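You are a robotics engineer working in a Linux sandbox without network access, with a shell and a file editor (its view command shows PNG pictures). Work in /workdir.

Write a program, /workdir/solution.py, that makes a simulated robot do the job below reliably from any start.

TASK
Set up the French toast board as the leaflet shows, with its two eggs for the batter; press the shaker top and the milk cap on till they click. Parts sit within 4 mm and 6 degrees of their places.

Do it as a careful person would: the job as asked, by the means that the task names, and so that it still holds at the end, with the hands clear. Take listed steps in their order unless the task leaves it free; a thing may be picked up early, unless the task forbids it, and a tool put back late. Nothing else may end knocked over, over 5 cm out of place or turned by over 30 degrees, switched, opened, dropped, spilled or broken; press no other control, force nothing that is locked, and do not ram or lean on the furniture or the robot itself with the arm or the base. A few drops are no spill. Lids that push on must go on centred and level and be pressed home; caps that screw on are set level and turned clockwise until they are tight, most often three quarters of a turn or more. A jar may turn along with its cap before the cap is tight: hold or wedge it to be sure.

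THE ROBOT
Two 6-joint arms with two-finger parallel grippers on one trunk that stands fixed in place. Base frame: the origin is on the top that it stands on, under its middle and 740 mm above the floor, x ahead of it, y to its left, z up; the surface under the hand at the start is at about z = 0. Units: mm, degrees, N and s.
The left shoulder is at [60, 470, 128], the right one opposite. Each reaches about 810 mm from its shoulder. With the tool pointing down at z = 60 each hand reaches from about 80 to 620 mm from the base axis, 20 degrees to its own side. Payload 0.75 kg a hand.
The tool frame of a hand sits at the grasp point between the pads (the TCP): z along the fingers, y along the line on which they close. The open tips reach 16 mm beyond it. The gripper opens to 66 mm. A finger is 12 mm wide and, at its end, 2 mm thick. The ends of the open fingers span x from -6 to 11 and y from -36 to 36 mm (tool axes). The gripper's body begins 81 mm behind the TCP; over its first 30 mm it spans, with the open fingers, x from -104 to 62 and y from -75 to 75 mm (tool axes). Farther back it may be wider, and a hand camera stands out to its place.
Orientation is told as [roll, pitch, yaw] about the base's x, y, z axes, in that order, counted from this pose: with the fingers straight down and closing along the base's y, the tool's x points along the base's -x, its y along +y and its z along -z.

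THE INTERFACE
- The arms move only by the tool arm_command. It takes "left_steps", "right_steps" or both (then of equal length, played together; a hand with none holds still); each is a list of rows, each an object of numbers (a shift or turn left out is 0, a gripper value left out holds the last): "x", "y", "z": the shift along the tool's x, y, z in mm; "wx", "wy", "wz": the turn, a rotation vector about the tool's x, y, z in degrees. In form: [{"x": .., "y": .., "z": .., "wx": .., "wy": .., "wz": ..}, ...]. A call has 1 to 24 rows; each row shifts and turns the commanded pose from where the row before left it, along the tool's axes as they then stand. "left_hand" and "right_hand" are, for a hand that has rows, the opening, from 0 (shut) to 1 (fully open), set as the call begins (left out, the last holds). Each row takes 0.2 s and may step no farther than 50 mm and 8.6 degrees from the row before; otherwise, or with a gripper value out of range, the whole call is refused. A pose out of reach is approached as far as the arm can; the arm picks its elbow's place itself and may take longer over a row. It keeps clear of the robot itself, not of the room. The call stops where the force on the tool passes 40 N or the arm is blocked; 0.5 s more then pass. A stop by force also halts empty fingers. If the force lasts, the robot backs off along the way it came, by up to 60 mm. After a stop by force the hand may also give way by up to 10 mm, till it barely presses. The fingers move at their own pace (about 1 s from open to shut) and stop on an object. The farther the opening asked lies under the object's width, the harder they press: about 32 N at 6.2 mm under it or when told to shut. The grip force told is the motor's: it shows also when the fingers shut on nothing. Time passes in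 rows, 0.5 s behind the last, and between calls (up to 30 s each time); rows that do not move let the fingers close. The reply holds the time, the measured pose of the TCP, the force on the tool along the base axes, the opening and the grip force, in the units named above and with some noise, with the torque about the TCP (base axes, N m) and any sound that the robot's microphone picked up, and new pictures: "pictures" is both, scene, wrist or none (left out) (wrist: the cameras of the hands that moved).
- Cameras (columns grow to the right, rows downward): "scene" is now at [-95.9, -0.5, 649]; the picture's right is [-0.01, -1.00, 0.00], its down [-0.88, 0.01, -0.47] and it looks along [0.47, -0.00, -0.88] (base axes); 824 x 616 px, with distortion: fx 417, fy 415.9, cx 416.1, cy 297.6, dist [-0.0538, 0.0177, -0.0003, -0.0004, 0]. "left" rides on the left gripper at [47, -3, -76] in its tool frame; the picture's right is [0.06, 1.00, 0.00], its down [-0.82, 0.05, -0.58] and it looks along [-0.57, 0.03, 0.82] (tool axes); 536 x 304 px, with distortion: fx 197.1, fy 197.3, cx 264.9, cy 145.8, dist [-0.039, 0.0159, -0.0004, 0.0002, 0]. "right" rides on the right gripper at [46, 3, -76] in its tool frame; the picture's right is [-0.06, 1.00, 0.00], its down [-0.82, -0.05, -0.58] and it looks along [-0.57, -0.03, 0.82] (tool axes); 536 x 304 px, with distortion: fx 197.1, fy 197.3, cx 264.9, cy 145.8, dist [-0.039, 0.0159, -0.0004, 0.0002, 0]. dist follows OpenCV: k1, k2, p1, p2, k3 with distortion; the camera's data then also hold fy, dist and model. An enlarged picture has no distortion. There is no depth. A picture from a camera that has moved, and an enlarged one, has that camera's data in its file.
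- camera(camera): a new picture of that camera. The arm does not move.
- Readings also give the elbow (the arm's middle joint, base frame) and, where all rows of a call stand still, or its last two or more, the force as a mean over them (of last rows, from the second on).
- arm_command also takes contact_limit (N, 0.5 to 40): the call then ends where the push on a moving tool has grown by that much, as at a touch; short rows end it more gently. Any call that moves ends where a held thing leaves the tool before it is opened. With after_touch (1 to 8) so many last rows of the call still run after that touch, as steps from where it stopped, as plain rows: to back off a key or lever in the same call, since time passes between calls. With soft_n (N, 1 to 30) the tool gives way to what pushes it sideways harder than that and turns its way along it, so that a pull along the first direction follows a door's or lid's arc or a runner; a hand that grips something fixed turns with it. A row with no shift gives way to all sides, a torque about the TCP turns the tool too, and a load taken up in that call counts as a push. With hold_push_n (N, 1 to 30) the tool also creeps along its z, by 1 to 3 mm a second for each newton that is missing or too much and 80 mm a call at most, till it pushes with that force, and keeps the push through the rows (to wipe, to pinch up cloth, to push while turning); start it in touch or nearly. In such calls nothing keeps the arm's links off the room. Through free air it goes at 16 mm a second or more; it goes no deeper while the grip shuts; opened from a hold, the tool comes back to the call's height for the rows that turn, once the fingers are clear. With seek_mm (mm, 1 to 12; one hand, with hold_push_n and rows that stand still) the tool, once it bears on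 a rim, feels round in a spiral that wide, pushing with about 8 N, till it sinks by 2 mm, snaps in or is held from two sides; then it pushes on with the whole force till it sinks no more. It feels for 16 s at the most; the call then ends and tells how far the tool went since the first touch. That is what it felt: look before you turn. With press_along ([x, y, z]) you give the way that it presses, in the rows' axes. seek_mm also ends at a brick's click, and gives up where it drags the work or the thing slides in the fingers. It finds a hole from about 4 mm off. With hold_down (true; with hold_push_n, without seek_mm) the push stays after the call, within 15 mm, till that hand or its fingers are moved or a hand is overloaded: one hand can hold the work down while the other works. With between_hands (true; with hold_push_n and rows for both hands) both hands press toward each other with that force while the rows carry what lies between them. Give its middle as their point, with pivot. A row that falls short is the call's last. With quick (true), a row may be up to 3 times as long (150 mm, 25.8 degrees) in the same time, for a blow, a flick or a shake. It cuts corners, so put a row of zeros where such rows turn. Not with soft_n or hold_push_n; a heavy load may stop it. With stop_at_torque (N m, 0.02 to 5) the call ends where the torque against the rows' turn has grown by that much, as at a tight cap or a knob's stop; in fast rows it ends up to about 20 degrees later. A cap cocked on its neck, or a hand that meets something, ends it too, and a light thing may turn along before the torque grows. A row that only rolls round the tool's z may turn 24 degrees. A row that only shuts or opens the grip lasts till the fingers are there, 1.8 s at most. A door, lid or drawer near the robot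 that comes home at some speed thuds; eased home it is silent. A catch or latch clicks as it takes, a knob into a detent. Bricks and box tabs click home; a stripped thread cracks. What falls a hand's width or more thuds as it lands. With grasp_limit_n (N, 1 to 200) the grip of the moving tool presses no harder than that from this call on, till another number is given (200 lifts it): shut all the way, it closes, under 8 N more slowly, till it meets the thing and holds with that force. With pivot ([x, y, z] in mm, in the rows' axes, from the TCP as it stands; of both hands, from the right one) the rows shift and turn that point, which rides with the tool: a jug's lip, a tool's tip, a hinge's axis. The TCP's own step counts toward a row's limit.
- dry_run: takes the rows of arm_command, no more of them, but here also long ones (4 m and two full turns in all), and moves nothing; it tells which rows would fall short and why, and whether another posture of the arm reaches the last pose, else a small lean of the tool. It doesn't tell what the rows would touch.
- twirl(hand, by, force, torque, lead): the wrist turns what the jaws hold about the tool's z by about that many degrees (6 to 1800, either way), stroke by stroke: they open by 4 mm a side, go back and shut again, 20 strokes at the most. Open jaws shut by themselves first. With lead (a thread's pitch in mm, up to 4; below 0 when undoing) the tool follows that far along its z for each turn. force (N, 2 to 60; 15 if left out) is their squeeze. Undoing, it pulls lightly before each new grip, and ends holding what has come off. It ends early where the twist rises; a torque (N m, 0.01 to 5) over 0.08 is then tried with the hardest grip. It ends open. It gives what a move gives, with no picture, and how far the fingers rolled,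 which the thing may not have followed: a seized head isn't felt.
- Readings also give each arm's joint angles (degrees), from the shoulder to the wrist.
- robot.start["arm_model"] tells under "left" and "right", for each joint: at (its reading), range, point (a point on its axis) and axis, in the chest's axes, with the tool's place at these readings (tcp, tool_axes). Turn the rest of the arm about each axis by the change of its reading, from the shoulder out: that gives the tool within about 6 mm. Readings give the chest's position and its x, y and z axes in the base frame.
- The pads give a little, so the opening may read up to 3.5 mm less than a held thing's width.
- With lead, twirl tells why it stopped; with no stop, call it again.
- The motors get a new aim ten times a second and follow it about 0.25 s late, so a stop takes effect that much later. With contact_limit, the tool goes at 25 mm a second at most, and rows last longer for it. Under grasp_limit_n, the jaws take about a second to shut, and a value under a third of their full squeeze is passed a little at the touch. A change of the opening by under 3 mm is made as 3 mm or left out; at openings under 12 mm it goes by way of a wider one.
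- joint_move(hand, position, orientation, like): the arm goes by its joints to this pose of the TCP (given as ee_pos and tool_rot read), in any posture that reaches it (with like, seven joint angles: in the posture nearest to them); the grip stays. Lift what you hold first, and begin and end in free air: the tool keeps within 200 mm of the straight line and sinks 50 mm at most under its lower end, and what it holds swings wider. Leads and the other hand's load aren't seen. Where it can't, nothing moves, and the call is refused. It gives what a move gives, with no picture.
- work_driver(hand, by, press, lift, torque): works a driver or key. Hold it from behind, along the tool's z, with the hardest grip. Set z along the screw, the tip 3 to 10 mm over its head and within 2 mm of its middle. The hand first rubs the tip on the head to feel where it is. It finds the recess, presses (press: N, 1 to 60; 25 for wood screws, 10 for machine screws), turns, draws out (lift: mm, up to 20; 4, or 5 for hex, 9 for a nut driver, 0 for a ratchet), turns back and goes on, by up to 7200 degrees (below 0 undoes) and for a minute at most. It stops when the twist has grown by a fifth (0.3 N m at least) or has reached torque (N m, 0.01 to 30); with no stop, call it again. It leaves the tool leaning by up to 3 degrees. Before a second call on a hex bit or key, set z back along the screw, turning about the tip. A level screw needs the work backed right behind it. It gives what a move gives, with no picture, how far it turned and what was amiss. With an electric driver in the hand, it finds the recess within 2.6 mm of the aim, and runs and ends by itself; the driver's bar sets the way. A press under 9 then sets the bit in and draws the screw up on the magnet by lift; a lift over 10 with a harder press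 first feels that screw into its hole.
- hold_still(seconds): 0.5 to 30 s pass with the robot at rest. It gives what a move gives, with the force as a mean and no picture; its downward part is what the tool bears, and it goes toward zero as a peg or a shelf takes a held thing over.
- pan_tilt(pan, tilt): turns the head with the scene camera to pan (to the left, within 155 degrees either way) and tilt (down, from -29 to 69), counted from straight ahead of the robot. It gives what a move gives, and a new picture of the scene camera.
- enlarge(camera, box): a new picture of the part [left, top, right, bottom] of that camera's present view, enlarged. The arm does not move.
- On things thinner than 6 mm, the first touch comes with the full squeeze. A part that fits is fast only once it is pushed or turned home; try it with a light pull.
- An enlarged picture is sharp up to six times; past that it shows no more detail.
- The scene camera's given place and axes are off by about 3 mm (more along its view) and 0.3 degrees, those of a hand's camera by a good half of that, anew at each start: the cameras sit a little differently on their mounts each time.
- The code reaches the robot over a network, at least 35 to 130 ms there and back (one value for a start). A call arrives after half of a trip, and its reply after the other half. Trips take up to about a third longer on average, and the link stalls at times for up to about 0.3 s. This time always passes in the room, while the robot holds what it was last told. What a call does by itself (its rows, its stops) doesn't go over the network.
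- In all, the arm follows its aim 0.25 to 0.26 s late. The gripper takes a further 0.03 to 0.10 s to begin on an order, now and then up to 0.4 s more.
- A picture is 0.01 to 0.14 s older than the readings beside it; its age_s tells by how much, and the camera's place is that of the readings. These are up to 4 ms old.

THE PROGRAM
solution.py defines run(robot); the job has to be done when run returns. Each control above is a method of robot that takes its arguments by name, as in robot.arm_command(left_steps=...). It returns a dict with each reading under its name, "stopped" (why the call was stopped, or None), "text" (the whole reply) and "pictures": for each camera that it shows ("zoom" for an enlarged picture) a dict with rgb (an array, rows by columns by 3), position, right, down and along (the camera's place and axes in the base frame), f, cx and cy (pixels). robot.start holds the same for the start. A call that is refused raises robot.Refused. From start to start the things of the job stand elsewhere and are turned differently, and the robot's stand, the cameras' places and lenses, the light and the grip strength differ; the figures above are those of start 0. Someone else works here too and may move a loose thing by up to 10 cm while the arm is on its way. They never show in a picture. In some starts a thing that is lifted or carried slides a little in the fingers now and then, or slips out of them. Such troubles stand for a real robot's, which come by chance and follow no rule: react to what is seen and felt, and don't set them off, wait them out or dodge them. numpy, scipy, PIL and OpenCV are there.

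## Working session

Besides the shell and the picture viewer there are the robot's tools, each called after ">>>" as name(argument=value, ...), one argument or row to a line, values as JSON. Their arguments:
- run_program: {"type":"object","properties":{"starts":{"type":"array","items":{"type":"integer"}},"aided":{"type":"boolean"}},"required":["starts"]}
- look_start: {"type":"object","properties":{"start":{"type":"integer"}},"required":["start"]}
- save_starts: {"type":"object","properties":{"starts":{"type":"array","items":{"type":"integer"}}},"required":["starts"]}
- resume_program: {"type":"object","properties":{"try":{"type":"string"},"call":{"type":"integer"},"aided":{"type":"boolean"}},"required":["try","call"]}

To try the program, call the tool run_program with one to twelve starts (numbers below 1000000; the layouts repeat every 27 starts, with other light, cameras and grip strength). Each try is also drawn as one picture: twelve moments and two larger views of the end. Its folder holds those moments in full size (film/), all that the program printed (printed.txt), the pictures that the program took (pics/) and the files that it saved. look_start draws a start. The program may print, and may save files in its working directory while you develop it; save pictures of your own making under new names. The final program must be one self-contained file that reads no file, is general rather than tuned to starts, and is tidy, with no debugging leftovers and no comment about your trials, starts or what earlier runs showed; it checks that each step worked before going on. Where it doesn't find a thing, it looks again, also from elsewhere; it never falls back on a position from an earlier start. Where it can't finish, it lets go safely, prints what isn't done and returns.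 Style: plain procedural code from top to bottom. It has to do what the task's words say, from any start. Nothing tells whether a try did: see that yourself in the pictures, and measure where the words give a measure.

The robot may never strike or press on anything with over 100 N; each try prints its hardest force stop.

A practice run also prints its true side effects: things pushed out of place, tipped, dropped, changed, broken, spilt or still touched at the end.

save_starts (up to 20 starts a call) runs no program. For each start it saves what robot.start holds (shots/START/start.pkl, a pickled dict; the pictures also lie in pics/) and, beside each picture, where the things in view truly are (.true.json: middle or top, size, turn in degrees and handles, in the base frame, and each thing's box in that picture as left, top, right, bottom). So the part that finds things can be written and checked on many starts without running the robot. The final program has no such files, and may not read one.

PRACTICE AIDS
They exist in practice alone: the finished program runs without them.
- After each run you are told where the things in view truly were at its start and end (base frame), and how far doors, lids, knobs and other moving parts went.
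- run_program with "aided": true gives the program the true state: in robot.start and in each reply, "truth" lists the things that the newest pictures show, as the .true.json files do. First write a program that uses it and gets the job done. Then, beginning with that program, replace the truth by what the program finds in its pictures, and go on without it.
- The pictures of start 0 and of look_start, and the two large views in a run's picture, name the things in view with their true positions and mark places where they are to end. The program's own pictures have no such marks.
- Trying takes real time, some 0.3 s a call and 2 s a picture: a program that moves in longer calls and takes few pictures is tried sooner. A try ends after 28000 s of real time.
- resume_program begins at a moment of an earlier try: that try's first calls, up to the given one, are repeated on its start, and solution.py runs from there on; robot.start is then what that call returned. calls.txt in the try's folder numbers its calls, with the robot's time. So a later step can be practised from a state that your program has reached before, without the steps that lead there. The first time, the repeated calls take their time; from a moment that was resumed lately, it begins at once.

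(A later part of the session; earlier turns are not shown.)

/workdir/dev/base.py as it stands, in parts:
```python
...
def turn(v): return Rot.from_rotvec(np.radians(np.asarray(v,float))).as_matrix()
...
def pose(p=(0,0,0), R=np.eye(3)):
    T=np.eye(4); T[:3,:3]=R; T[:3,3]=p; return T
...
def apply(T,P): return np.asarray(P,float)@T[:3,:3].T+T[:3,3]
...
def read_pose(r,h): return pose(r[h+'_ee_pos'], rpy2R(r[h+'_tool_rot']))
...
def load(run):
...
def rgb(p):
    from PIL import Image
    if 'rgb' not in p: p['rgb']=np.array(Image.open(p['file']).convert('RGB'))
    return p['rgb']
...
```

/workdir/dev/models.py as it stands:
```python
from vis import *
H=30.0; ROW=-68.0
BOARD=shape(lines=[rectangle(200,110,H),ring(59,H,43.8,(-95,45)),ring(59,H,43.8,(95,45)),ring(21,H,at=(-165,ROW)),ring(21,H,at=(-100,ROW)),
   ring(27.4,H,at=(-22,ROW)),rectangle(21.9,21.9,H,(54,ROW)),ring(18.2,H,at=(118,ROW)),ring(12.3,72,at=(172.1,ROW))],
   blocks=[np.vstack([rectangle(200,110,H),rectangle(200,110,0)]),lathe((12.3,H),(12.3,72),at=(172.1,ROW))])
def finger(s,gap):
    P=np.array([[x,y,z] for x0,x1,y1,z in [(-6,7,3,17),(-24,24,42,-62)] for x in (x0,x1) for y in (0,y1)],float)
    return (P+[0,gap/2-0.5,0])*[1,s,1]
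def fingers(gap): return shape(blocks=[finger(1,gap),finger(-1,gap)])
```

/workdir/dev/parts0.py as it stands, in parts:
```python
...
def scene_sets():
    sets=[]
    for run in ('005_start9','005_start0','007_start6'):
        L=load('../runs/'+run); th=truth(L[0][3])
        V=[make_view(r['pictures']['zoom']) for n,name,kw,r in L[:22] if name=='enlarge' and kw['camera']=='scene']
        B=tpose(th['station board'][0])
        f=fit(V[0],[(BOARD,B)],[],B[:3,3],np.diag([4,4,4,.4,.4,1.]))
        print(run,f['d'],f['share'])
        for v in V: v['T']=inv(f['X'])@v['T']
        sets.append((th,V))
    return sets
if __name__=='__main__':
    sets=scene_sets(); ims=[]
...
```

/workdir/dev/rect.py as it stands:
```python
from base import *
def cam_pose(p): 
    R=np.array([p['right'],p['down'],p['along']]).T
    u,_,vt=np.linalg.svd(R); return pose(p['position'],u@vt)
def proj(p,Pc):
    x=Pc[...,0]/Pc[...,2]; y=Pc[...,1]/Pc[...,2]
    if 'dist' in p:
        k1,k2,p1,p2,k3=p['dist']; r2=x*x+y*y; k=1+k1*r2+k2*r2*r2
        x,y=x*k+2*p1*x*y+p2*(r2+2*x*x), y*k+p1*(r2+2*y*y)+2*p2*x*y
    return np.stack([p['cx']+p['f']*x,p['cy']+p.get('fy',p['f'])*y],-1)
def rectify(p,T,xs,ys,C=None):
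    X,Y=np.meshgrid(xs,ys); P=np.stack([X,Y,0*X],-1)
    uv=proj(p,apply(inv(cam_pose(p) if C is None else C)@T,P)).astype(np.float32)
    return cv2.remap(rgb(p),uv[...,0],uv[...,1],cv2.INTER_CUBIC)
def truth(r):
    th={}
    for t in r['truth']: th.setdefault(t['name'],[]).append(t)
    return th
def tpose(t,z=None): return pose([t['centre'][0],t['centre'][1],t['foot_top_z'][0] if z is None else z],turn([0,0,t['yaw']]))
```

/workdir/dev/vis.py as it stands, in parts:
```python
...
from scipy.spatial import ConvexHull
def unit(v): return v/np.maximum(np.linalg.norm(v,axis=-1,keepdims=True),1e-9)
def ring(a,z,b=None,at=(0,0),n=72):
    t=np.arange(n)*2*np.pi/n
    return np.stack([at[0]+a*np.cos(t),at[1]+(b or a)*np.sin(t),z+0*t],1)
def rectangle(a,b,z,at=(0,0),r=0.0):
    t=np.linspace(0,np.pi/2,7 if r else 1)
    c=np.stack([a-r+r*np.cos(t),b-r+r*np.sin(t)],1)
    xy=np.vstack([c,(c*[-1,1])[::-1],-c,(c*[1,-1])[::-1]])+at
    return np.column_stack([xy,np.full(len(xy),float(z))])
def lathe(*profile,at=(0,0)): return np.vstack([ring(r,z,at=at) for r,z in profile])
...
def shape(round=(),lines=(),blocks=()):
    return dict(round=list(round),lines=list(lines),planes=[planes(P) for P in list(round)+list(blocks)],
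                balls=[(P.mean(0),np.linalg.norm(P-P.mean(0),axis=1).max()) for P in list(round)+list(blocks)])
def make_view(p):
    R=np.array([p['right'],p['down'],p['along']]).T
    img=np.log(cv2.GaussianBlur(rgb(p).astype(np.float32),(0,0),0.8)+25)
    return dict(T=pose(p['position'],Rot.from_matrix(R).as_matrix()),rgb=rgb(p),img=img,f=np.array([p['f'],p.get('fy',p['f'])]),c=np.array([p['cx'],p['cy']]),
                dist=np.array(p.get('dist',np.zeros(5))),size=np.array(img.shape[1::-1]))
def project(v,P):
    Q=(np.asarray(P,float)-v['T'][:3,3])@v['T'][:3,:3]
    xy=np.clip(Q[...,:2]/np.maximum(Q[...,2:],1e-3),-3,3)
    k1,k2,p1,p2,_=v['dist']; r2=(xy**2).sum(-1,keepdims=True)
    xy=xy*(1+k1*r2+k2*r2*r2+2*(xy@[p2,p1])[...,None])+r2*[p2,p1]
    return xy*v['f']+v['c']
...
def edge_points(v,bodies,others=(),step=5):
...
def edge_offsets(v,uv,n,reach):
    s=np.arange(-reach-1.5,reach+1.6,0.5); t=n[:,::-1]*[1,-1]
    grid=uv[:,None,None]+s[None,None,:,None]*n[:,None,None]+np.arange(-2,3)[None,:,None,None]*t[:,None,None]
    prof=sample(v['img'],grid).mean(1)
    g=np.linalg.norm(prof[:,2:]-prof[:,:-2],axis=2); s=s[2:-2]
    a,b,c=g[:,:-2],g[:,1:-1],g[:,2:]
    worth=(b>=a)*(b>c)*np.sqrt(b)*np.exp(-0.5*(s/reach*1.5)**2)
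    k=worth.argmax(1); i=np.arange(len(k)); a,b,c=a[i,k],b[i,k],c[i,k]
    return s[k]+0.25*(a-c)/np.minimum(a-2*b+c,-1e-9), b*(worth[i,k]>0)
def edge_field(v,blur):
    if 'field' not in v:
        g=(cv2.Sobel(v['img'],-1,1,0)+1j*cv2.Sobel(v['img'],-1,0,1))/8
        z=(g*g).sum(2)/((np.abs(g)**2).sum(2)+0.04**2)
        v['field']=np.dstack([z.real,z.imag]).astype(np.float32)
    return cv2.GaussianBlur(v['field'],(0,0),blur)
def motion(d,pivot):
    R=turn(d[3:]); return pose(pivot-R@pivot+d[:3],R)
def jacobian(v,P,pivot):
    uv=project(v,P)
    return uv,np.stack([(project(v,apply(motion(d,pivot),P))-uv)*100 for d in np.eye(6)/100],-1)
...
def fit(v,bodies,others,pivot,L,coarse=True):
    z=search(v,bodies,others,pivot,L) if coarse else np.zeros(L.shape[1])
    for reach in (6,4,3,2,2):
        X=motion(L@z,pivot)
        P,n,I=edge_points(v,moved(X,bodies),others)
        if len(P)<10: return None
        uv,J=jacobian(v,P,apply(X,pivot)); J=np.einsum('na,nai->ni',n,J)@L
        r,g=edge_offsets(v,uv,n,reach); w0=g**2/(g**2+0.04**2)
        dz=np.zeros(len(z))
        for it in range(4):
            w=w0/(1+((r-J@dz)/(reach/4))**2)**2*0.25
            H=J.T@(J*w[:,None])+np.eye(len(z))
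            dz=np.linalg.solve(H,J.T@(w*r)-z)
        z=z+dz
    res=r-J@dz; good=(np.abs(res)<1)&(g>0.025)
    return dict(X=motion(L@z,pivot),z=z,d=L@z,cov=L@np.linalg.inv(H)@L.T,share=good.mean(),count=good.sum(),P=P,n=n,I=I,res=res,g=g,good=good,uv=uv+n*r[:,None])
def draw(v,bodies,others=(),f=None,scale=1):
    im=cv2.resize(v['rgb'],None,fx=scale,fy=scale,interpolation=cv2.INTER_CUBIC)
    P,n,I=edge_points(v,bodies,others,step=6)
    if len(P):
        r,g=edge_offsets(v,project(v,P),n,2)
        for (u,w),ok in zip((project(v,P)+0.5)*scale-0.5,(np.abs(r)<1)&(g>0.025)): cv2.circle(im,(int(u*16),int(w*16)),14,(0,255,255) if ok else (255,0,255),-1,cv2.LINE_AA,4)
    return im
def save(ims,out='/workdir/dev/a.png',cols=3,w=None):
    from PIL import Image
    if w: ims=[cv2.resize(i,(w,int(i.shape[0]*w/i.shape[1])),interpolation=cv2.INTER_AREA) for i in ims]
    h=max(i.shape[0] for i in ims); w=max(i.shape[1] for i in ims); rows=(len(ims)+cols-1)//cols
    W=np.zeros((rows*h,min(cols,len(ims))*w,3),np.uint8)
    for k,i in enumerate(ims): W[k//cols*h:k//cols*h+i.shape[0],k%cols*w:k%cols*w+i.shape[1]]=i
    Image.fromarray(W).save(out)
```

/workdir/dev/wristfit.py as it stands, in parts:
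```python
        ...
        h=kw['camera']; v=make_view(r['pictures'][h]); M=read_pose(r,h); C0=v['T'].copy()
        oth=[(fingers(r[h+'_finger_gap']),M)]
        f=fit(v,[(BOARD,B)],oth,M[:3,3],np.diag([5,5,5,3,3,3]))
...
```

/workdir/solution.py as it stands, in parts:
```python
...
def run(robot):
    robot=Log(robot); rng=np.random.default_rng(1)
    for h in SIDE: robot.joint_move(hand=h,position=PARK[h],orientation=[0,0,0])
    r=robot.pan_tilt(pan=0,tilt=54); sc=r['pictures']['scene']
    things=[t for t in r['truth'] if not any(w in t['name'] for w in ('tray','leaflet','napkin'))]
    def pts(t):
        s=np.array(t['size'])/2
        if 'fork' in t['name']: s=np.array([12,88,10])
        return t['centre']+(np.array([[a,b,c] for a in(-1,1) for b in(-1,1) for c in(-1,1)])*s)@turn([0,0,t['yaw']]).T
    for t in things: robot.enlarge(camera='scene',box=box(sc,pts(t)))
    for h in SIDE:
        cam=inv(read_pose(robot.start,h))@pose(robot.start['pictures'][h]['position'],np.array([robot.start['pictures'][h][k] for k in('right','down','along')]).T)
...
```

View /workdir/dev/a.png

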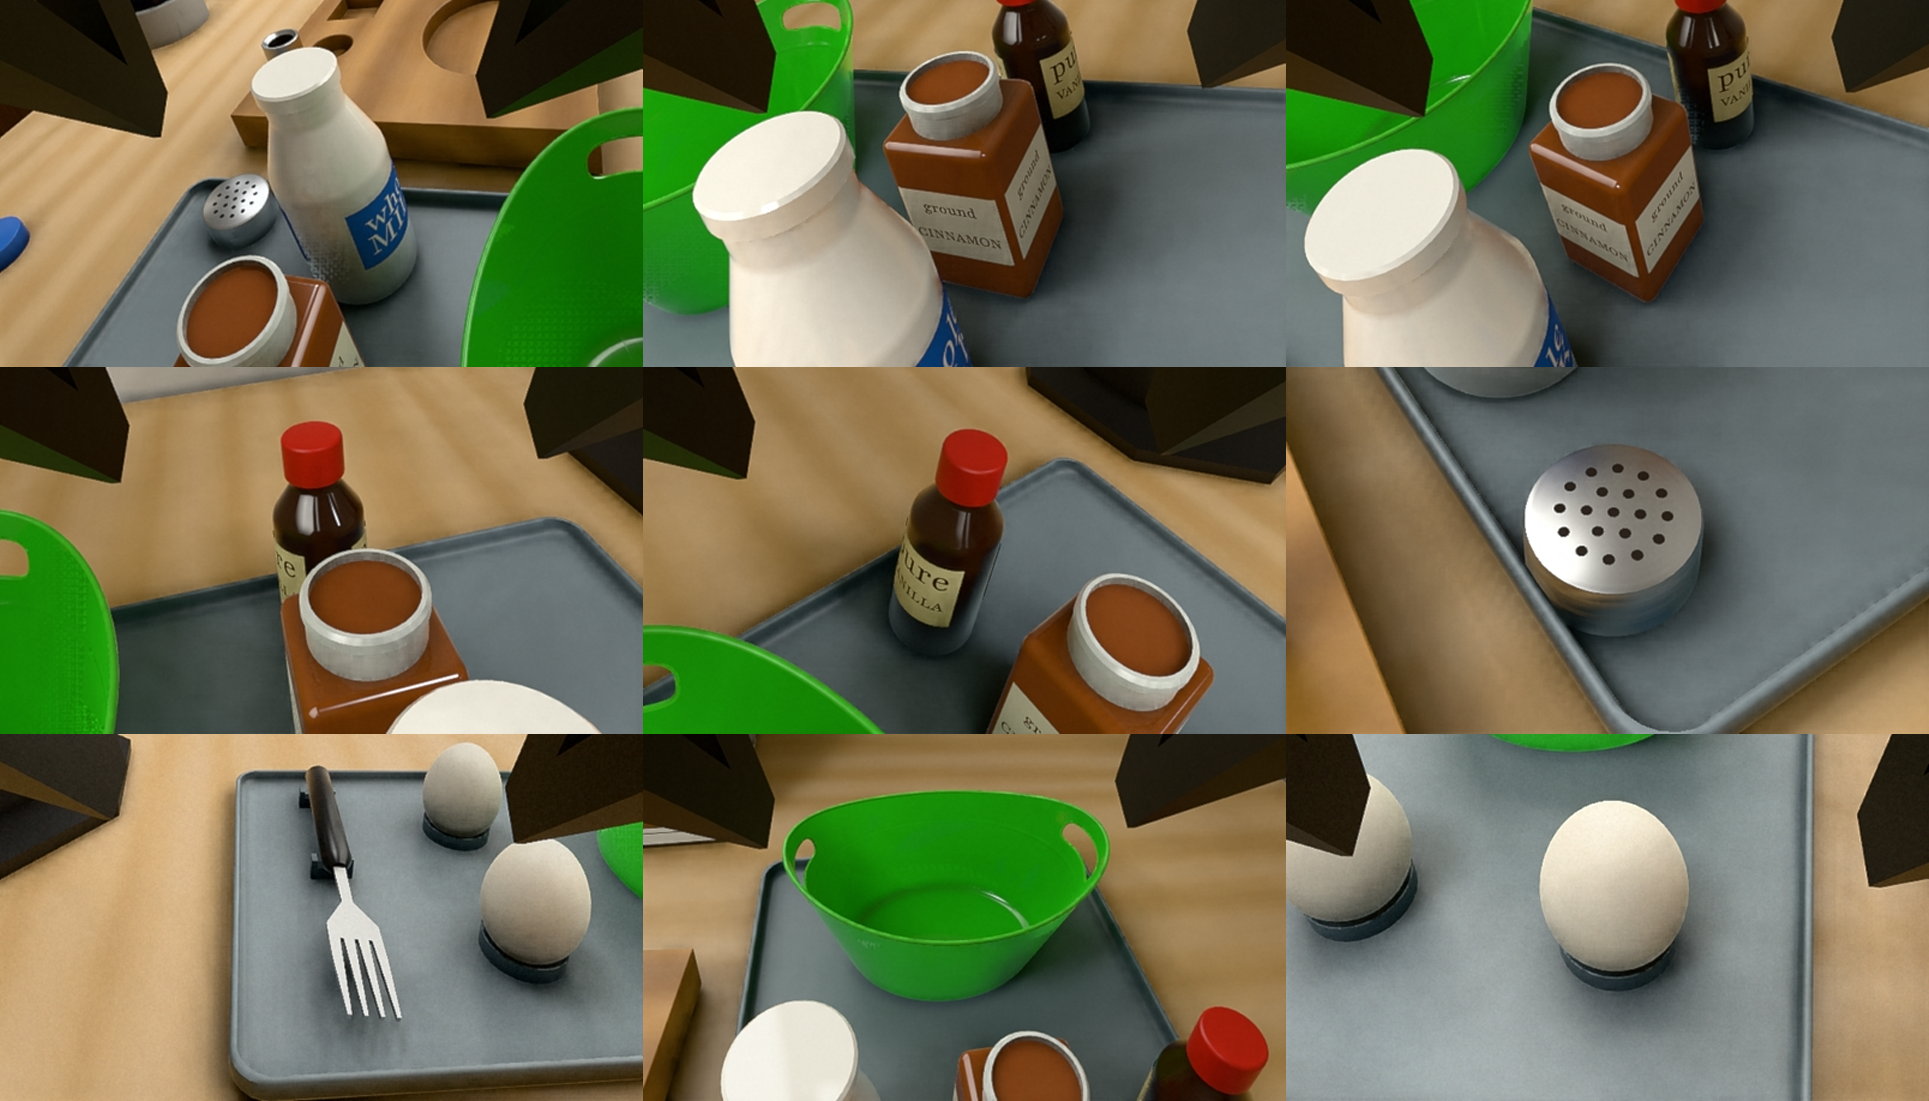

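```bash
cd /workdir/dev; rm -f a.png; cat > parts1.py <<'EOF'
from models import *
def egg_profile(R,Hh,k,k2):
    t=np.linspace(0,np.pi,25); c=-np.cos(t)
    return [(max(R*s*(1-k*c_+k2*c_*c_),0.01),Hh/2*(1+c_)) for s,c_ in zip(np.sin(t),c)]
def oval(a,b,z,rise=0,e=0,e2=0,n=72):
    t=np.arange(n)*2*np.pi/n; k=1+e/100*np.sin(2*t)**2
    return np.stack([a*np.cos(t)*k,b*np.sin(t)*k,z+rise*np.cos(t)**2+e2*np.sin(2*t)**2],1)
def labels(r,half,z0,z1):
    t=np.radians(np.linspace(-half,half,25)); arc=np.stack([r*np.sin(t),r*np.cos(t),0*t],1)
    loop=np.vstack([arc+[0,0,z0],arc[::-1]+[0,0,z1]])
    return [loop,loop*[-1,-1,1]]
def block(a,b,z0,z1,r=0): return np.vstack([rectangle(a,b,z0,r=r),rectangle(a,b,z1,r=r)])
def fork(p):
    w=p['w']; g=p['g']; tw=(2*w-3*g)/4
    pts=[(p['n'],p['z2']),(p['n'],p['z3']),(w,p['z4'])]
    for k in range(2):
        y=w-k*(tw+g); pts+=[(y,p['z5']),(y-tw/2+p['tip'],176),(y-tw/2-p['tip'],176),(y-tw,p['z5'])]
    half=np.array([(0,y,z) for y,z in pts])
    return shape(round=[lathe((p['r0'],0),(p['r'],p['c']),(p['rb'],p['z1']),(p['r1'],p['z2']))],lines=[np.vstack([half,(half*[1,-1,1])[::-1]])])
def board(p):
    H=p['H']; at=(p['tx'],ROW)
    return shape(lines=[rectangle(200,110,H),ring(p['a'],H,p['b'],(-95,45)),ring(p['a'],H,p['b'],(95,45)),ring(p['e'],H,at=(-165,ROW)),ring(p['e'],H,at=(-100,ROW)),
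   ring(p['m'],H,at=(-22,ROW)),rectangle(p['s'],p['s'],H,(54,ROW)),ring(p['v'],H,at=(118,ROW)),ring(p['tr'],p['th'],at=at),ring(p['ti'],p['th']-p['td'],at=at)],
   blocks=[block(200,110,0,H),lathe((p['tr'],H),(p['tr'],p['th']-p['td']-3),at=at)])
MODELS={
'station board':(board,dict(H=30,a=59,b=43.8,e=21,m=27.4,s=21.9,v=18.2,tx=172,tr=12.3,th=72,ti=8.8,td=2)),
'white egg':(lambda p:shape(round=[lathe(*egg_profile(p['r'],p['h'],p['k']/20,p['k2']/20))]),dict(r=21.5,h=56,k=2,k2=0)),
'small milk bottle':(lambda p:shape(round=[lathe((p['r']-p['b'],0),(p['r'],p['b']),(p['r'],p['z1']),(p['r2'],78),(p['rn'],p['z3'])),lathe((p['rn'],p['z3']),(p['rn'],p['zf'])),lathe((p['rf'],p['zf']),(p['rf'],p['h']-p['c']),(p['rf']-p['c'],p['h']))],lines=labels(p['r'],p['A'],p['za'],p['zb'])),
   dict(r=26,b=2,z1=70,r2=23.5,rn=16,z3=94,zf=103,rf=18,c=1.2,h=110,A=47,za=24,zb=54)),
'square cinnamon shaker':(lambda p:shape(round=[np.vstack([rectangle(p['a']-p['b'],p['a']-p['b'],0,r=0.3),block(p['a'],p['a'],p['b'],p['zb']-p['b'],p['b']),rectangle(p['a']-p['b'],p['a']-p['b'],p['zb'],r=0.3)]),lathe((p['rn'],p['zb']),(p['rn'],p['h']-p['c']),(p['rn']-p['c'],p['h']))],
     lines=[ring(p['ri'],p['h'])]+[np.array([[-p['w'],p['a'],p['za']],[p['w'],p['a'],p['za']],[p['w'],p['a'],p['zc']],[-p['w'],p['a'],p['zc']]])@turn([0,0,a]) for a in (0,90,180,270)]),
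   dict(a=20.7,b=2,zb=66,rn=17.5,c=1.2,h=79,ri=15,w=18.5,za=17,zc=47)),
'vanilla bottle':(lambda p:shape(round=[lathe((p['r']-p['b'],0),(p['r'],p['b']),(p['r'],p['z1']),(p['r2'],62),(p['r3'],66),(9,p['z4'])),lathe((p['rc'],p['zc']),(p['rc'],p['h']-p['c']),(p['rc']-p['c'],p['h']))],lines=labels(p['r'],p['A'],p['za'],p['zb'])),
   dict(r=17,b=2,z1=55,r2=15.3,r3=12.5,z4=70,rc=11.5,zc=73,c=1,h=89,A=55,za=15,zb=43)),
'milk bottle cap':(lambda p:shape(round=[lathe((p['r'],0),(p['r'],p['h']-p['c']),(p['r']-p['c'],p['h']))]),dict(r=21,h=12.5,c=1)),
'shaker top':(lambda p:shape(round=[lathe((p['r'],0),(p['r'],p['h1']),(12,p['h2']),(0.1,p['h']))],lines=[ring(p['r'],p['h1'])]),dict(r=20,h1=14,h2=15.6,h=16.5)),
'dipping tub':(lambda p:shape(round=[np.vstack([oval(p['a0']-3,p['b0']-3,0,e=p['e0']),oval(p['a0'],p['b0'],p['z0'],e=p['e0']),oval(p['a'],p['b'],p['z'],p['rise'],p['e'],p['e2']),oval(p['a'],p['b'],p['z']-p['t'],p['rise'],p['e'],p['e2'])])],lines=[oval(p['ai'],p['bi'],p['z']-p['ti'],p['rise'],p['e'],p['e2'])]),
   dict(a0=55,b0=40.5,z0=3,a=81.5,b=54.5,z=63.5,rise=13.5,e=0,e0=0,e2=0,t=1,ai=81,bi=54,ti=1.5)),
'beating fork':(fork,dict(r0=5.5,r=7.5,rb=7.5,c=3,z1=84,r1=5,z2=90,n=3,z3=114,z4=130,z5=136,w=11.5,g=2.5,tip=0.7)),
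}
def true_pose(t):
    if 'fork' in t['name']:
        R=turn([0,0,t['yaw']])@turn([90,0,0])@turn([0,0,90]); R=R if R[1,2]<0 else turn([0,0,180])@R
        return pose(np.array(t['centre'])-88*R[:,2]+[0,0,0.5],R)
    return tpose(t)
EOF
cat > bundle.py <<'EOF'
from parts1 import *
from scipy.spatial import cKDTree
import sys,os
P={n:dict(m[1]) for n,m in MODELS.items()}
def build(): return {n:MODELS[n][0](P[n]) for n in MODELS}
def setup():
    SH=build(); sets=[]
    for run in ('011_start9','011_start3'):
        L=load('../runs/'+run); th=truth(L[0][3])
        objs=[[n,true_pose(t)] for n in MODELS for t in th[n]]; views=[]; bodies=[(SH[n],T) for n,T in objs]
        for n,name,kw,r in L:
            if name=='pan_tilt' or name=='camera':
                c=kw.get('camera','scene'); v=make_view(r['pictures'][c])
                if c=='scene': others=[]; piv=np.array([330,0,0.]); S=np.diag([4,4,4,.4,.4,.4])
                else:
                    M=read_pose(last,c); others=[(fingers(64),M)]; piv=M[:3,3]; S=np.diag([6,6,6,2.5,2.5,2.5])
                f=fit(v,bodies,others,piv,S); X=f['X']; share=f['share']
            elif name=='enlarge':
                p=r['pictures']['zoom']; v=make_view(p); T=inv(X)@v['T']; v['T']=T
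                oth=[(s,inv(X)@M) for s,M in others]
                f=fit(v,bodies,oth,inv(X)[:3,:3]@piv+inv(X)[:3,3],np.diag([1.5,1.5,1.5,.4,.4,.4]))
                if f is None or share<0.4: print('skip',n,share); continue
                Y=inv(f['X']); views.append(dict(p={k:x for k,x in p.items() if k!='rgb'},T=Y@T,others=[(s,Y@M) for s,M in oth],cam=kw['camera'],n=n))
            if 'left_ee_pos' in r: last=r
        sets.append(dict(objs=objs,views=views))
    return sets
def loops(v,sh,T):
    eye=v['T'][:3,3]; out=[project(v,apply(T,l)) for l in sh['lines']]
    for Q in sh['round']:
        uv=project(v,apply(T,Q)); out.append(uv[cv2.convexHull((uv*8).astype(np.float32),returnPoints=False)[:,0]])
    return out
def along(uv,n,loop):
    A,B=loop,np.roll(loop,-1,0); D=B-A; den=n[:,None,0]*D[None,:,1]-n[:,None,1]*D[None,:,0]; den=np.where(np.abs(den)<1e-12,1e-12,den)
    W=A[None]-uv[:,None]; s=(W[...,0]*D[None,:,1]-W[...,1]*D[None,:,0])/den; u=(W[...,0]*n[:,None,1]-W[...,1]*n[:,None,0])/den
    s=np.where((u>=-1e-6)&(u<=1+1e-6),s,1e6); return s[np.arange(len(s)),np.abs(s).argmin(1)]
FIX=set()
def step(sets,reach):
    SH=build(); keys=[(n,k) for n in P for k in P[n] if (n,k) not in FIX]; e=0.1
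    DS={(n,k):MODELS[n][0](dict(P[n],**{k:P[n][k]+e})) for n,k in keys}
    N=len(keys)+sum(6*len(s['objs'])+6*len(s['views']) for s in sets); Hs=np.zeros((N,N)); g=np.zeros(N); o=len(keys); stat={}
    prior=np.zeros(N); prior[:o]=1/1.5**2
    for s in sets:
        s['o']=o; o+=6*len(s['objs'])
        for k,(n,T) in enumerate(s['objs']): prior[s['o']+6*k:s['o']+6*k+6]=1/np.array([1,1,.3,.3,.3,2] if 'fork' in n else [1e-3]*6 if 'board' in n else [1,1,1e-3,1e-3,1e-3,2])**2
        for w in s['views']:
            w['o']=o; prior[o:o+6]=1/np.array([1.5,1.5,1.5,.4,.4,.4] if w['cam']!='scene' else [.5,.5,.5,.1,.1,.1])**2; o+=6
            v=make_view(dict(w['p'])); v['T']=w['T']; bodies=[(SH[n],T) for n,T in s['objs']]
            Q,nn,I=edge_points(v,bodies,w['others'],step=4); uv=project(v,Q); r,gg=edge_offsets(v,uv,nn,reach)
            J=np.zeros((len(Q),N)); w['piv']=Q.mean(0)
            J[:,w['o']:w['o']+6]=np.einsum('na,nai->ni',nn,jacobian(v,Q,w['piv'])[1])
            for k,(n,T) in enumerate(s['objs']):
                m=np.flatnonzero(I//100==k)
                if not len(m): continue
                J[m,s['o']+6*k:s['o']+6*k+6]=np.einsum('na,nai->ni',nn[m],jacobian(v,Q[m],T[:3,3])[1])
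                l0=loops(v,SH[n],T); stat.setdefault(n,[]).extend(r[m][gg[m]>.025])
                base={j:along(uv[m[I[m]%100==j]],nn[m[I[m]%100==j]],l0[j]) for j in np.unique(I[m]%100)}
                for i,key in enumerate(keys):
                    if key[0]!=n: continue
                    l1=loops(v,DS[key],T)
                    for j in base:
                        mm=m[I[m]%100==j]; d=(along(uv[mm],nn[mm],l1[j])-base[j])/e; J[mm,i]=np.where(np.abs(d)<30,d,0)
            wt=gg**2/(gg**2+.04**2)/(1+(r/(reach/2.5))**2)**2*0.25
            c=np.flatnonzero(np.abs(J).sum(0)); Jc=J[:,c]; Hs[np.ix_(c,c)]+=Jc.T@(Jc*wt[:,None]); g[c]+=Jc.T@(wt*r)
    C=np.linalg.inv(Hs+np.diag(prior)); d=C@g*1.3
    for i,(n,k) in enumerate(keys): P[n][k]+=d[i]
    for s in sets:
        for k,ob in enumerate(s['objs']): ob[1]=motion(d[s['o']+6*k:s['o']+6*k+6],ob[1][:3,3])@ob[1]
        for w in s['views']:
            Y=inv(motion(d[w['o']:w['o']+6],w['piv'])); w['T']=Y@w['T']; w['others']=[(a,Y@M) for a,M in w['others']]
    print(reach,{n[-6:]:round(float(np.median(np.abs(x))),2) for n,x in stat.items()},flush=True)
if __name__=='__main__':
    if os.path.exists('bundle.pkl'):
        sets,old=pickle.load(open('bundle.pkl','rb'))
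        for n in P: P[n].update({k:x for k,x in old[n].items() if k in P[n]})
    else: sets=setup()
    for reach in eval(sys.argv[1]): step(sets,reach)
    pickle.dump((sets,P),open('bundle.pkl','wb'))
    for n in P: print(n,{k:round(float(x),2) for k,x in P[n].items()})
EOF
time python bundle.py "[6,6,5,4,4,3,3,3]"
```

```text
6 {' board': 0.3, 'bottle': 1.6, 'ng tub': 1.11, 'te egg': 1.2, 'shaker': 0.94, 'g fork': 1.31, 'er top': 0.71, 'le cap': 1.31}
6 {' board': 0.3, 'bottle': 1.06, 'ng tub': 0.65, 'te egg': 0.34, 'shaker': 0.6, 'g fork': 0.65, 'er top': 0.49, 'le cap': 1.71}
5 {' board': 0.29, 'bottle': 0.79, 'ng tub': 0.52, 'te egg': 0.23, 'shaker': 0.48, 'g fork': 0.49, 'er top': 0.36, 'le cap': 0.6}
4 {' board': 0.28, 'bottle': 0.56, 'ng tub': 0.4, 'te egg': 0.19, 'shaker': 0.45, 'g fork': 0.4, 'er top': 0.31, 'le cap': 0.49}
4 {' board': 0.26, 'bottle': 0.47, 'ng tub': 0.38, 'te egg': 0.17, 'shaker': 0.44, 'g fork': 0.36, 'er top': 0.27, 'le cap': 0.46}
3 {' board': 0.26, 'bottle': 0.42, 'ng tub': 0.37, 'te egg': 0.17, 'shaker': 0.43, 'g fork': 0.33, 'er top': 0.27, 'le cap': 0.44}
3 {' board': 0.25, 'bottle': 0.42, 'ng tub': 0.37, 'te egg': 0.16, 'shaker': 0.41, 'g fork': 0.31, 'er top': 0.27, 'le cap': 0.42}
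3 {' board': 0.25, 'bottle': 0.42, 'ng tub': 0.36, 'te egg': 0.16, 'shaker': 0.41, 'g fork': 0.31, 'er top': 0.27, 'le cap': 0.42}
station board {'H': 30.39, 'a': 58.91, 'b': 43.54, 'e': 20.87, 'm': 27.25, 's': 21.78, 'v': 17.95, 'tx': 172.19, 'tr': 12.35, 'th': 72.19, 'ti': 8.45, 'td': 1.85}
white egg {'r': 22.04, 'h': 57.25, 'k': 2.03, 'k2': 0.13}
small milk bottle {'r': 26.01, 'b': 3.56, 'z1': 66.36, 'r2': 21.4, 'rn': 16.06, 'z3': 93.05, 'zf': 103.77, 'rf': 17.56, 'c': 1.63, 'h': 111.37, 'A': 44.75, 'za': 24.74, 'zb': 55.95}
square cinnamon shaker {'a': 20.69, 'b': 3.8, 'zb': 67.39, 'rn': 16.97, 'c': 0.83, 'h': 79.58, 'ri': 14.46, 'w': 18.14, 'za': 18.2, 'zc': 48.0}
vanilla bottle {'r': 17.11, 'b': 2.88, 'z1': 55.69, 'r2': 14.15, 'r3': 10.89, 'z4': 68.85, 'rc': 10.8, 'zc': 74.01, 'c': 0.24, 'h': 88.69, 'A': 61.82, 'za': 20.03, 'zb': 45.67}
milk bottle cap {'r': 20.43, 'h': 11.33, 'c': -0.2}
shaker top {'r': 19.68, 'h1': 16.47, 'h2': 15.6, 'h': 16.5}
dipping tub {'a0': 52.28, 'b0': 38.55, 'z0': 3.2, 'a': 82.03, 'b': 53.67, 'z': 66.45, 'rise': 11.32, 'e': -0.26, 'e0': -0.13, 'e2': -0.6, 't': -0.34, 'ai': 81.86, 'bi': 53.7, 'ti': 0.01}
beating fork {'r0': 4.49, 'r': 7.12, 'rb': 7.18, 'c': 2.81, 'z1': 87.17, 'r1': 5.36, 'z2': 91.09, 'n': 2.92, 'z3': 118.12, 'z4': 132.07, 'z5': 139.98, 'w': 11.76, 'g': 1.27, 'tip': 0.94}
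real	1m0.722s
user	1m31.348s
sys	0m1.502s
```

```bash
cd /workdir/dev; python - <<'EOF'
s=open('vis.py').read()
s=s.replace("img=np.log(cv2.GaussianBlur(rgb(p).astype(np.float32),(0,0),0.8)+25)","img=cv2.GaussianBlur((rgb(p).astype(np.float32)+25)**GAMMA,(0,0),0.8)")
s=s.replace("    g=np.linalg.norm(prof[:,2:]-prof[:,:-2],axis=2); s=s[2:-2]","    prof/=prof.mean(1,keepdims=True)*GAMMA\n    g=np.linalg.norm(prof[:,2:]-prof[:,:-2],axis=2); s=s[2:-2]")
s=s.replace("g=(cv2.Sobel(v['img'],-1,1,0)+1j*cv2.Sobel(v['img'],-1,0,1))/8","g=(cv2.Sobel(v['img'],-1,1,0)+1j*cv2.Sobel(v['img'],-1,0,1))/8/v['img']/GAMMA")
s=s.replace("def unit(v)","import os\nGAMMA=float(os.environ.get('GAMMA',1))\ndef unit(v)")
open('vis.py','w').write(s)
EOF
GAMMA=1 python bundle.py "[3,3,3,3,3,3]" | tail -10;  GAMMA=2 python bundle.py "[3,3,3,3,3,3]" | tail -10
```

```text
3 {' board': 0.22, 'bottle': 0.35, 'ng tub': 0.32, 'te egg': 0.14, 'shaker': 0.31, 'g fork': 0.25, 'er top': 0.24, 'le cap': 0.25}
station board {'H': 30.56, 'a': 59.25, 'b': 43.87, 'e': 21.3, 'm': 27.54, 's': 21.98, 'v': 18.24, 'tx': 172.35, 'tr': 12.22, 'th': 72.19, 'ti': 8.63, 'td': 1.8}
white egg {'r': 22.03, 'h': 57.09, 'k': 2.08, 'k2': 0.01}
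small milk bottle {'r': 25.98, 'b': 3.52, 'z1': 66.3, 'r2': 21.4, 'rn': 16.03, 'z3': 92.82, 'zf': 103.64, 'rf': 17.48, 'c': 1.49, 'h': 111.1, 'A': 44.4, 'za': 24.37, 'zb': 56.1}
square cinnamon shaker {'a': 20.78, 'b': 3.81, 'zb': 67.47, 'rn': 16.91, 'c': 0.9, 'h': 79.53, 'ri': 14.62, 'w': 17.94, 'za': 18.53, 'zc': 47.84}
vanilla bottle {'r': 17.12, 'b': 2.8, 'z1': 56.07, 'r2': 14.3, 'r3': 10.89, 'z4': 69.35, 'rc': 10.88, 'zc': 74.21, 'c': 0.5, 'h': 88.94, 'A': 61.32, 'za': 20.17, 'zb': 45.71}
milk bottle cap {'r': 20.1, 'h': 12.2, 'c': -0.45}
shaker top {'r': 19.63, 'h1': 16.54, 'h2': 15.6, 'h': 16.5}
dipping tub {'a0': 52.32, 'b0': 38.56, 'z0': 3.24, 'a': 82.29, 'b': 53.78, 'z': 66.55, 'rise': 11.28, 'e': -0.38, 'e0': 0.06, 'e2': -0.6, 't': -0.18, 'ai': 82.15, 'bi': 53.8, 'ti': -0.01}
beating fork {'r0': 4.79, 'r': 7.3, 'rb': 7.24, 'c': 2.83, 'z1': 87.37, 'r1': 5.47, 'z2': 91.06, 'n': 2.86, 'z3': 118.08, 'z4': 132.05, 'z5': 139.91, 'w': 11.76, 'g': 1.47, 'tip': 0.87}
3 {' board': 0.21, 'bottle': 0.32, 'ng tub': 0.32, 'te egg': 0.13, 'shaker': 0.27, 'g fork': 0.23, 'er top': 0.23, 'le cap': 0.25}
station board {'H': 30.69, 'a': 59.42, 'b': 44.0, 'e': 21.43, 'm': 27.67, 's': 22.07, 'v': 18.41, 'tx': 172.42, 'tr': 12.17, 'th': 72.24, 'ti': 8.72, 'td': 1.84}
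white egg {'r': 22.04, 'h': 57.12, 'k': 2.1, 'k2': -0.09}
small milk bottle {'r': 25.97, 'b': 3.52, 'z1': 66.24, 'r2': 21.4, 'rn': 16.02, 'z3': 92.63, 'zf': 103.57, 'rf': 17.43, 'c': 1.39, 'h': 110.97, 'A': 44.42, 'za': 24.23, 'zb': 56.18}
square cinnamon shaker {'a': 20.84, 'b': 3.85, 'zb': 67.47, 'rn': 16.86, 'c': 0.9, 'h': 79.49, 'ri': 14.69, 'w': 17.86, 'za': 18.67, 'zc': 47.77}
vanilla bottle {'r': 17.13, 'b': 2.7, 'z1': 56.38, 'r2': 14.31, 'r3': 10.89, 'z4': 69.63, 'rc': 10.91, 'zc': 74.27, 'c': 0.68, 'h': 89.07, 'A': 60.87, 'za': 20.18, 'zb': 45.67}
milk bottle cap {'r': 20.01, 'h': 12.47, 'c': -0.57}
shaker top {'r': 19.61, 'h1': 16.58, 'h2': 15.6, 'h': 16.5}
dipping tub {'a0': 52.35, 'b0': 38.6, 'z0': 3.31, 'a': 82.53, 'b': 53.8, 'z': 66.61, 'rise': 11.3, 'e': -0.47, 'e0': 0.26, 'e2': -0.61, 't': -0.23, 'ai': 82.32, 'bi': 53.81, 'ti': -0.04}
beating fork {'r0': 5.0, 'r': 7.4, 'rb': 7.29, 'c': 2.77, 'z1': 87.38, 'r1': 5.36, 'z2': 91.3, 'n': 2.82, 'z3': 118.01, 'z4': 132.03, 'z5': 139.87, 'w': 11.73, 'g': 1.55, 'tip': 0.84}
```

```bash
cd /workdir/dev; rm -f a.png; cat > show_b.py <<'EOF'
from bundle import *
sets,old=pickle.load(open('bundle.pkl','rb'))
for n in P: P[n].update({k:x for k,x in old[n].items() if k in P[n]})
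SH=build(); ims=[]
for s in sets:
    print([(n[-5:],T[:3,3].round(1).tolist()) for n,T in s['objs']])
for si,name,cam,j in eval(sys.argv[1]):
    s=sets[si]; T=[T for n,T in s['objs'] if name in n][0]; c=[]
    for w in s['views']:
        v=dict(T=w['T'],f=np.array([w['p']['f']]*2),c=np.array([w['p']['cx'],w['p']['cy']]),dist=np.zeros(5))
        ctr=apply(T,[0,0,30 if 'cap' not in name and 'top' not in name else 8]); size=np.array([824,613] if w['cam']=='scene' else [536,304])
        if (w['cam']=='scene')==cam and (np.abs(project(v,ctr)/size-.5)<.22).all(): c.append(w)
    w=c[j%len(c)]; v=make_view(dict(w['p'])); v['T']=w['T']
    im=draw(v,[(SH[n],T) for n,T in s['objs']],w['others'],scale=2); u=(project(v,ctr)*2).astype(int)
    u=np.clip(u,[320,240],np.array(im.shape[1::-1])-[320,240]); ims.append(im[u[1]-240:u[1]+240,u[0]-320:u[0]+320])
save(ims,cols=3)
EOF
python show_b.py "[(1,'cap',True,0),(1,'cap',False,0),(1,'cap',False,1),(0,'top',True,0),(0,'top',False,0),(0,'egg',True,0)]"
```

```text
[('board', [342.0, -10.0, 0.0]), ('e egg', [356.5, 387.5, 4.0]), ('e egg', [348.4, 297.7, 4.0]), ('ottle', [330.0, -277.2, 4.0]), ('haker', [329.8, -351.1, 4.0]), ('ottle', [329.6, -419.2, 4.0]), ('e cap', [76.9, -304.6, 0.0]), ('r top', [253.0, -262.9, 4.0]), ('g tub', [464.6, 332.6, 4.0]), ('g tub', [447.3, -345.6, 4.0]), (' fork', [281.3, 436.9, 18.5])]
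[('board', [321.0, -10.0, -0.0]), ('e egg', [360.9, 415.4, 4.0]), ('e egg', [360.8, 325.3, 4.0]), ('ottle', [429.4, -319.3, 4.0]), ('haker', [403.6, -388.7, 4.0]), ('ottle', [380.0, -452.5, 4.0]), ('e cap', [173.5, -302.4, 0.0]), ('r top', [90.5, -290.0, -0.0]), ('g tub', [473.7, 370.4, 4.0]), ('g tub', [515.8, -424.0, 4.0]), (' fork', [282.0, 458.2, 17.7])]
```

View /workdir/dev/a.png

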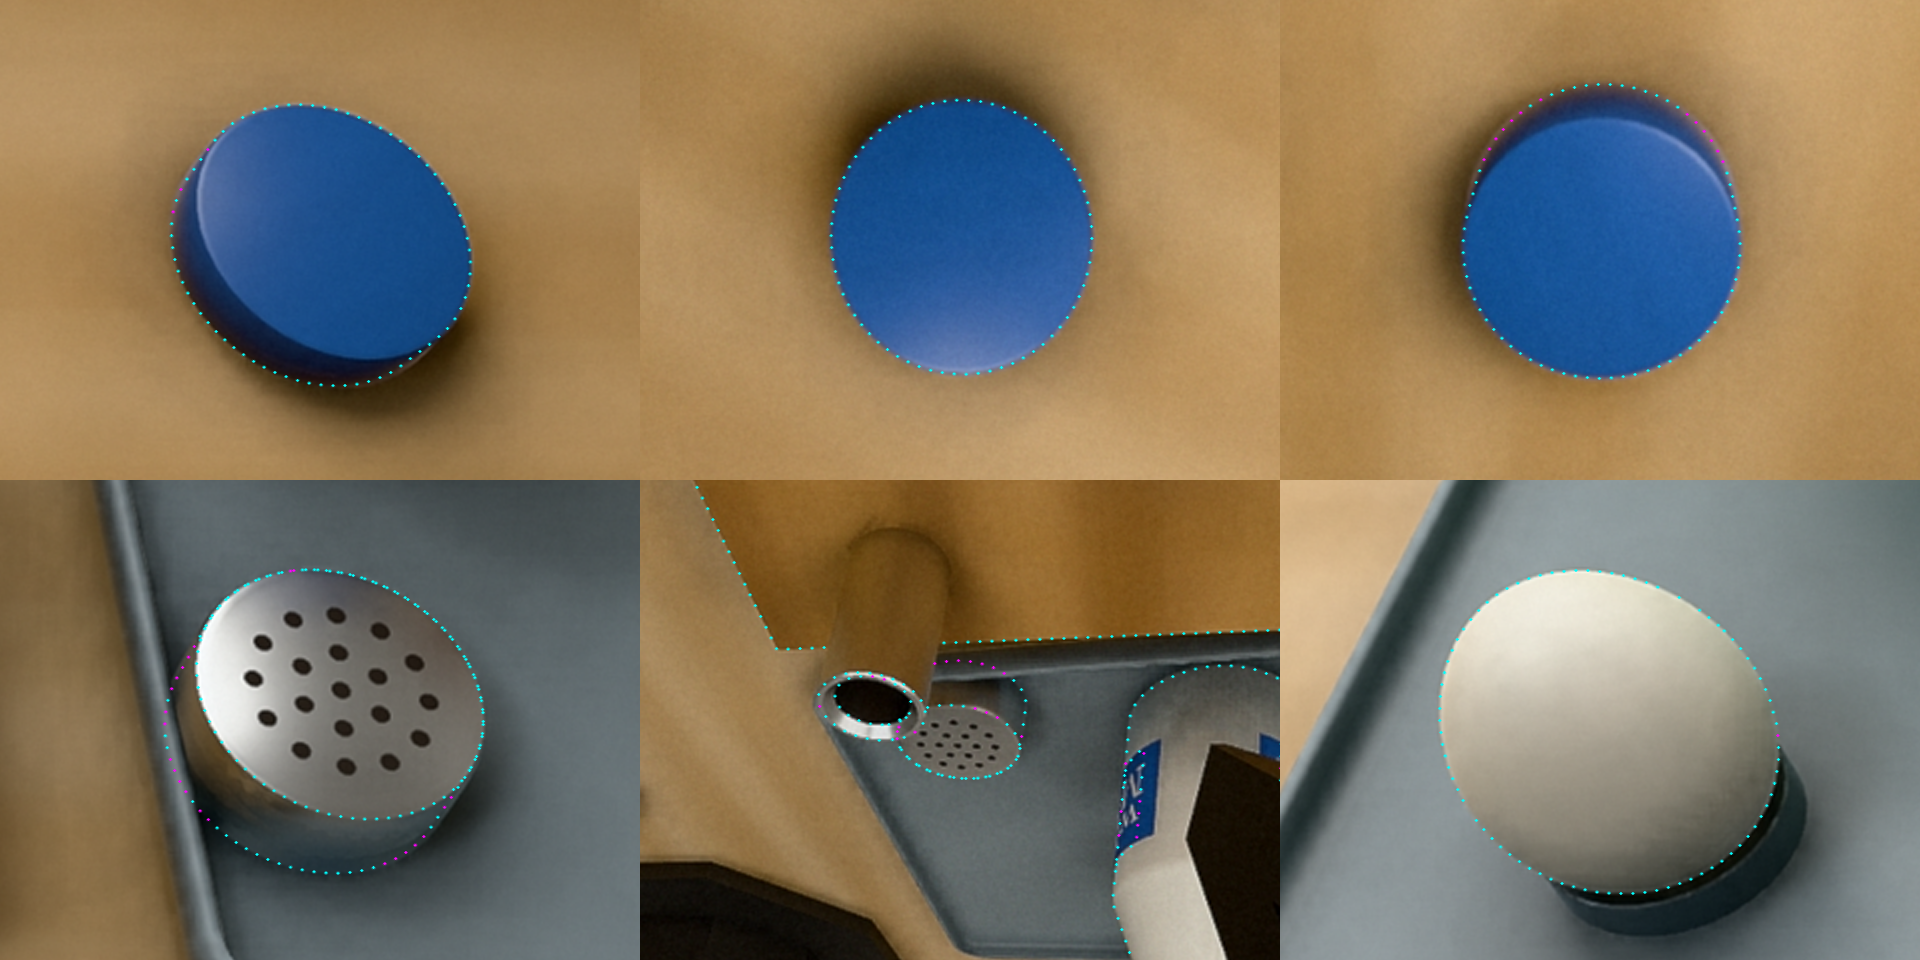

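```bash
cd /workdir/dev; rm -f a.png; cat > grip0.py <<'EOF'
from parts1 import *
def box(x,y,z): return np.array([[a,b,c] for a in x for b in y for c in z],float)
def finger(s,gap):
    P=np.array([[x,y,z] for x0,x1,y1,z in [(-7,8,3,17),(-24,27,42,-62),(-24,27,42,-81)] for x in (x0,x1) for y in (0,y1)],float)
    return (P+[0,gap/2,0])*[1,s,1]
BODY=[box((-26,26),(-75,75),(-111,-81)),box((-104,-26),(-23,23),(-150,-81)),box((26,62),(-16,16),(-111,-78)),box((-32,32),(-38,38),(-215,-111))]
L=load('../runs/007_start6'); ims=[]
for n,name,kw,r in L:
    if 'left_ee_pos' in r: last=r
    for c,p in r['pictures'].items():
        k=int(p['file'].split('/')[-1][:3])
        if k in (89,90,91,92,93,94,95,96,204,205,206):
            v=make_view(p); im=v['rgb'].copy()
            im=(255*(im/255.)**0.55).astype(np.uint8)
            for h in SIDE:
                M=read_pose(last,h); g=last[h+'_finger_gap']
                for B in [finger(1,g),finger(-1,g)]+(BODY if im.shape[1]>600 else []):
                    Q=apply(M,B)
                    if ((Q-v['T'][:3,3])@v['T'][:3,2]).min()<5: Q=apply(M,B[B[:,2]>-70])
                    if len(Q)<3 or ((Q-v['T'][:3,3])@v['T'][:3,2]).min()<1: continue
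                    uv=project(v,Q); cv2.polylines(im,[cv2.convexHull(uv.astype(np.int32))],True,(0,255,255),1)
            cv2.putText(im,str(k),(5,25),0,0.9,(255,0,255),2); ims.append(im); print(k,c,name,kw)
save(ims,cols=4,w=490)
EOF
python grip0.py
```

```text
89 zoom enlarge {'camera': 'scene', 'box': [287, 93, 607, 332]}
91 zoom enlarge {'camera': 'scene', 'box': [286, 92, 606, 331]}
93 zoom enlarge {'camera': 'scene', 'box': [327, 119, 647, 358]}
96 zoom enlarge {'camera': 'scene', 'box': [328, 119, 648, 359]}
204 right arm_command {'right_steps': [{}], 'right_hand': 0.6, 'pictures': 'wrist'}
205 right arm_command {'right_steps': [{}], 'right_hand': 0.3, 'pictures': 'wrist'}
206 right arm_command {'right_steps': [{}], 'right_hand': 0.0, 'pictures': 'wrist'}
```

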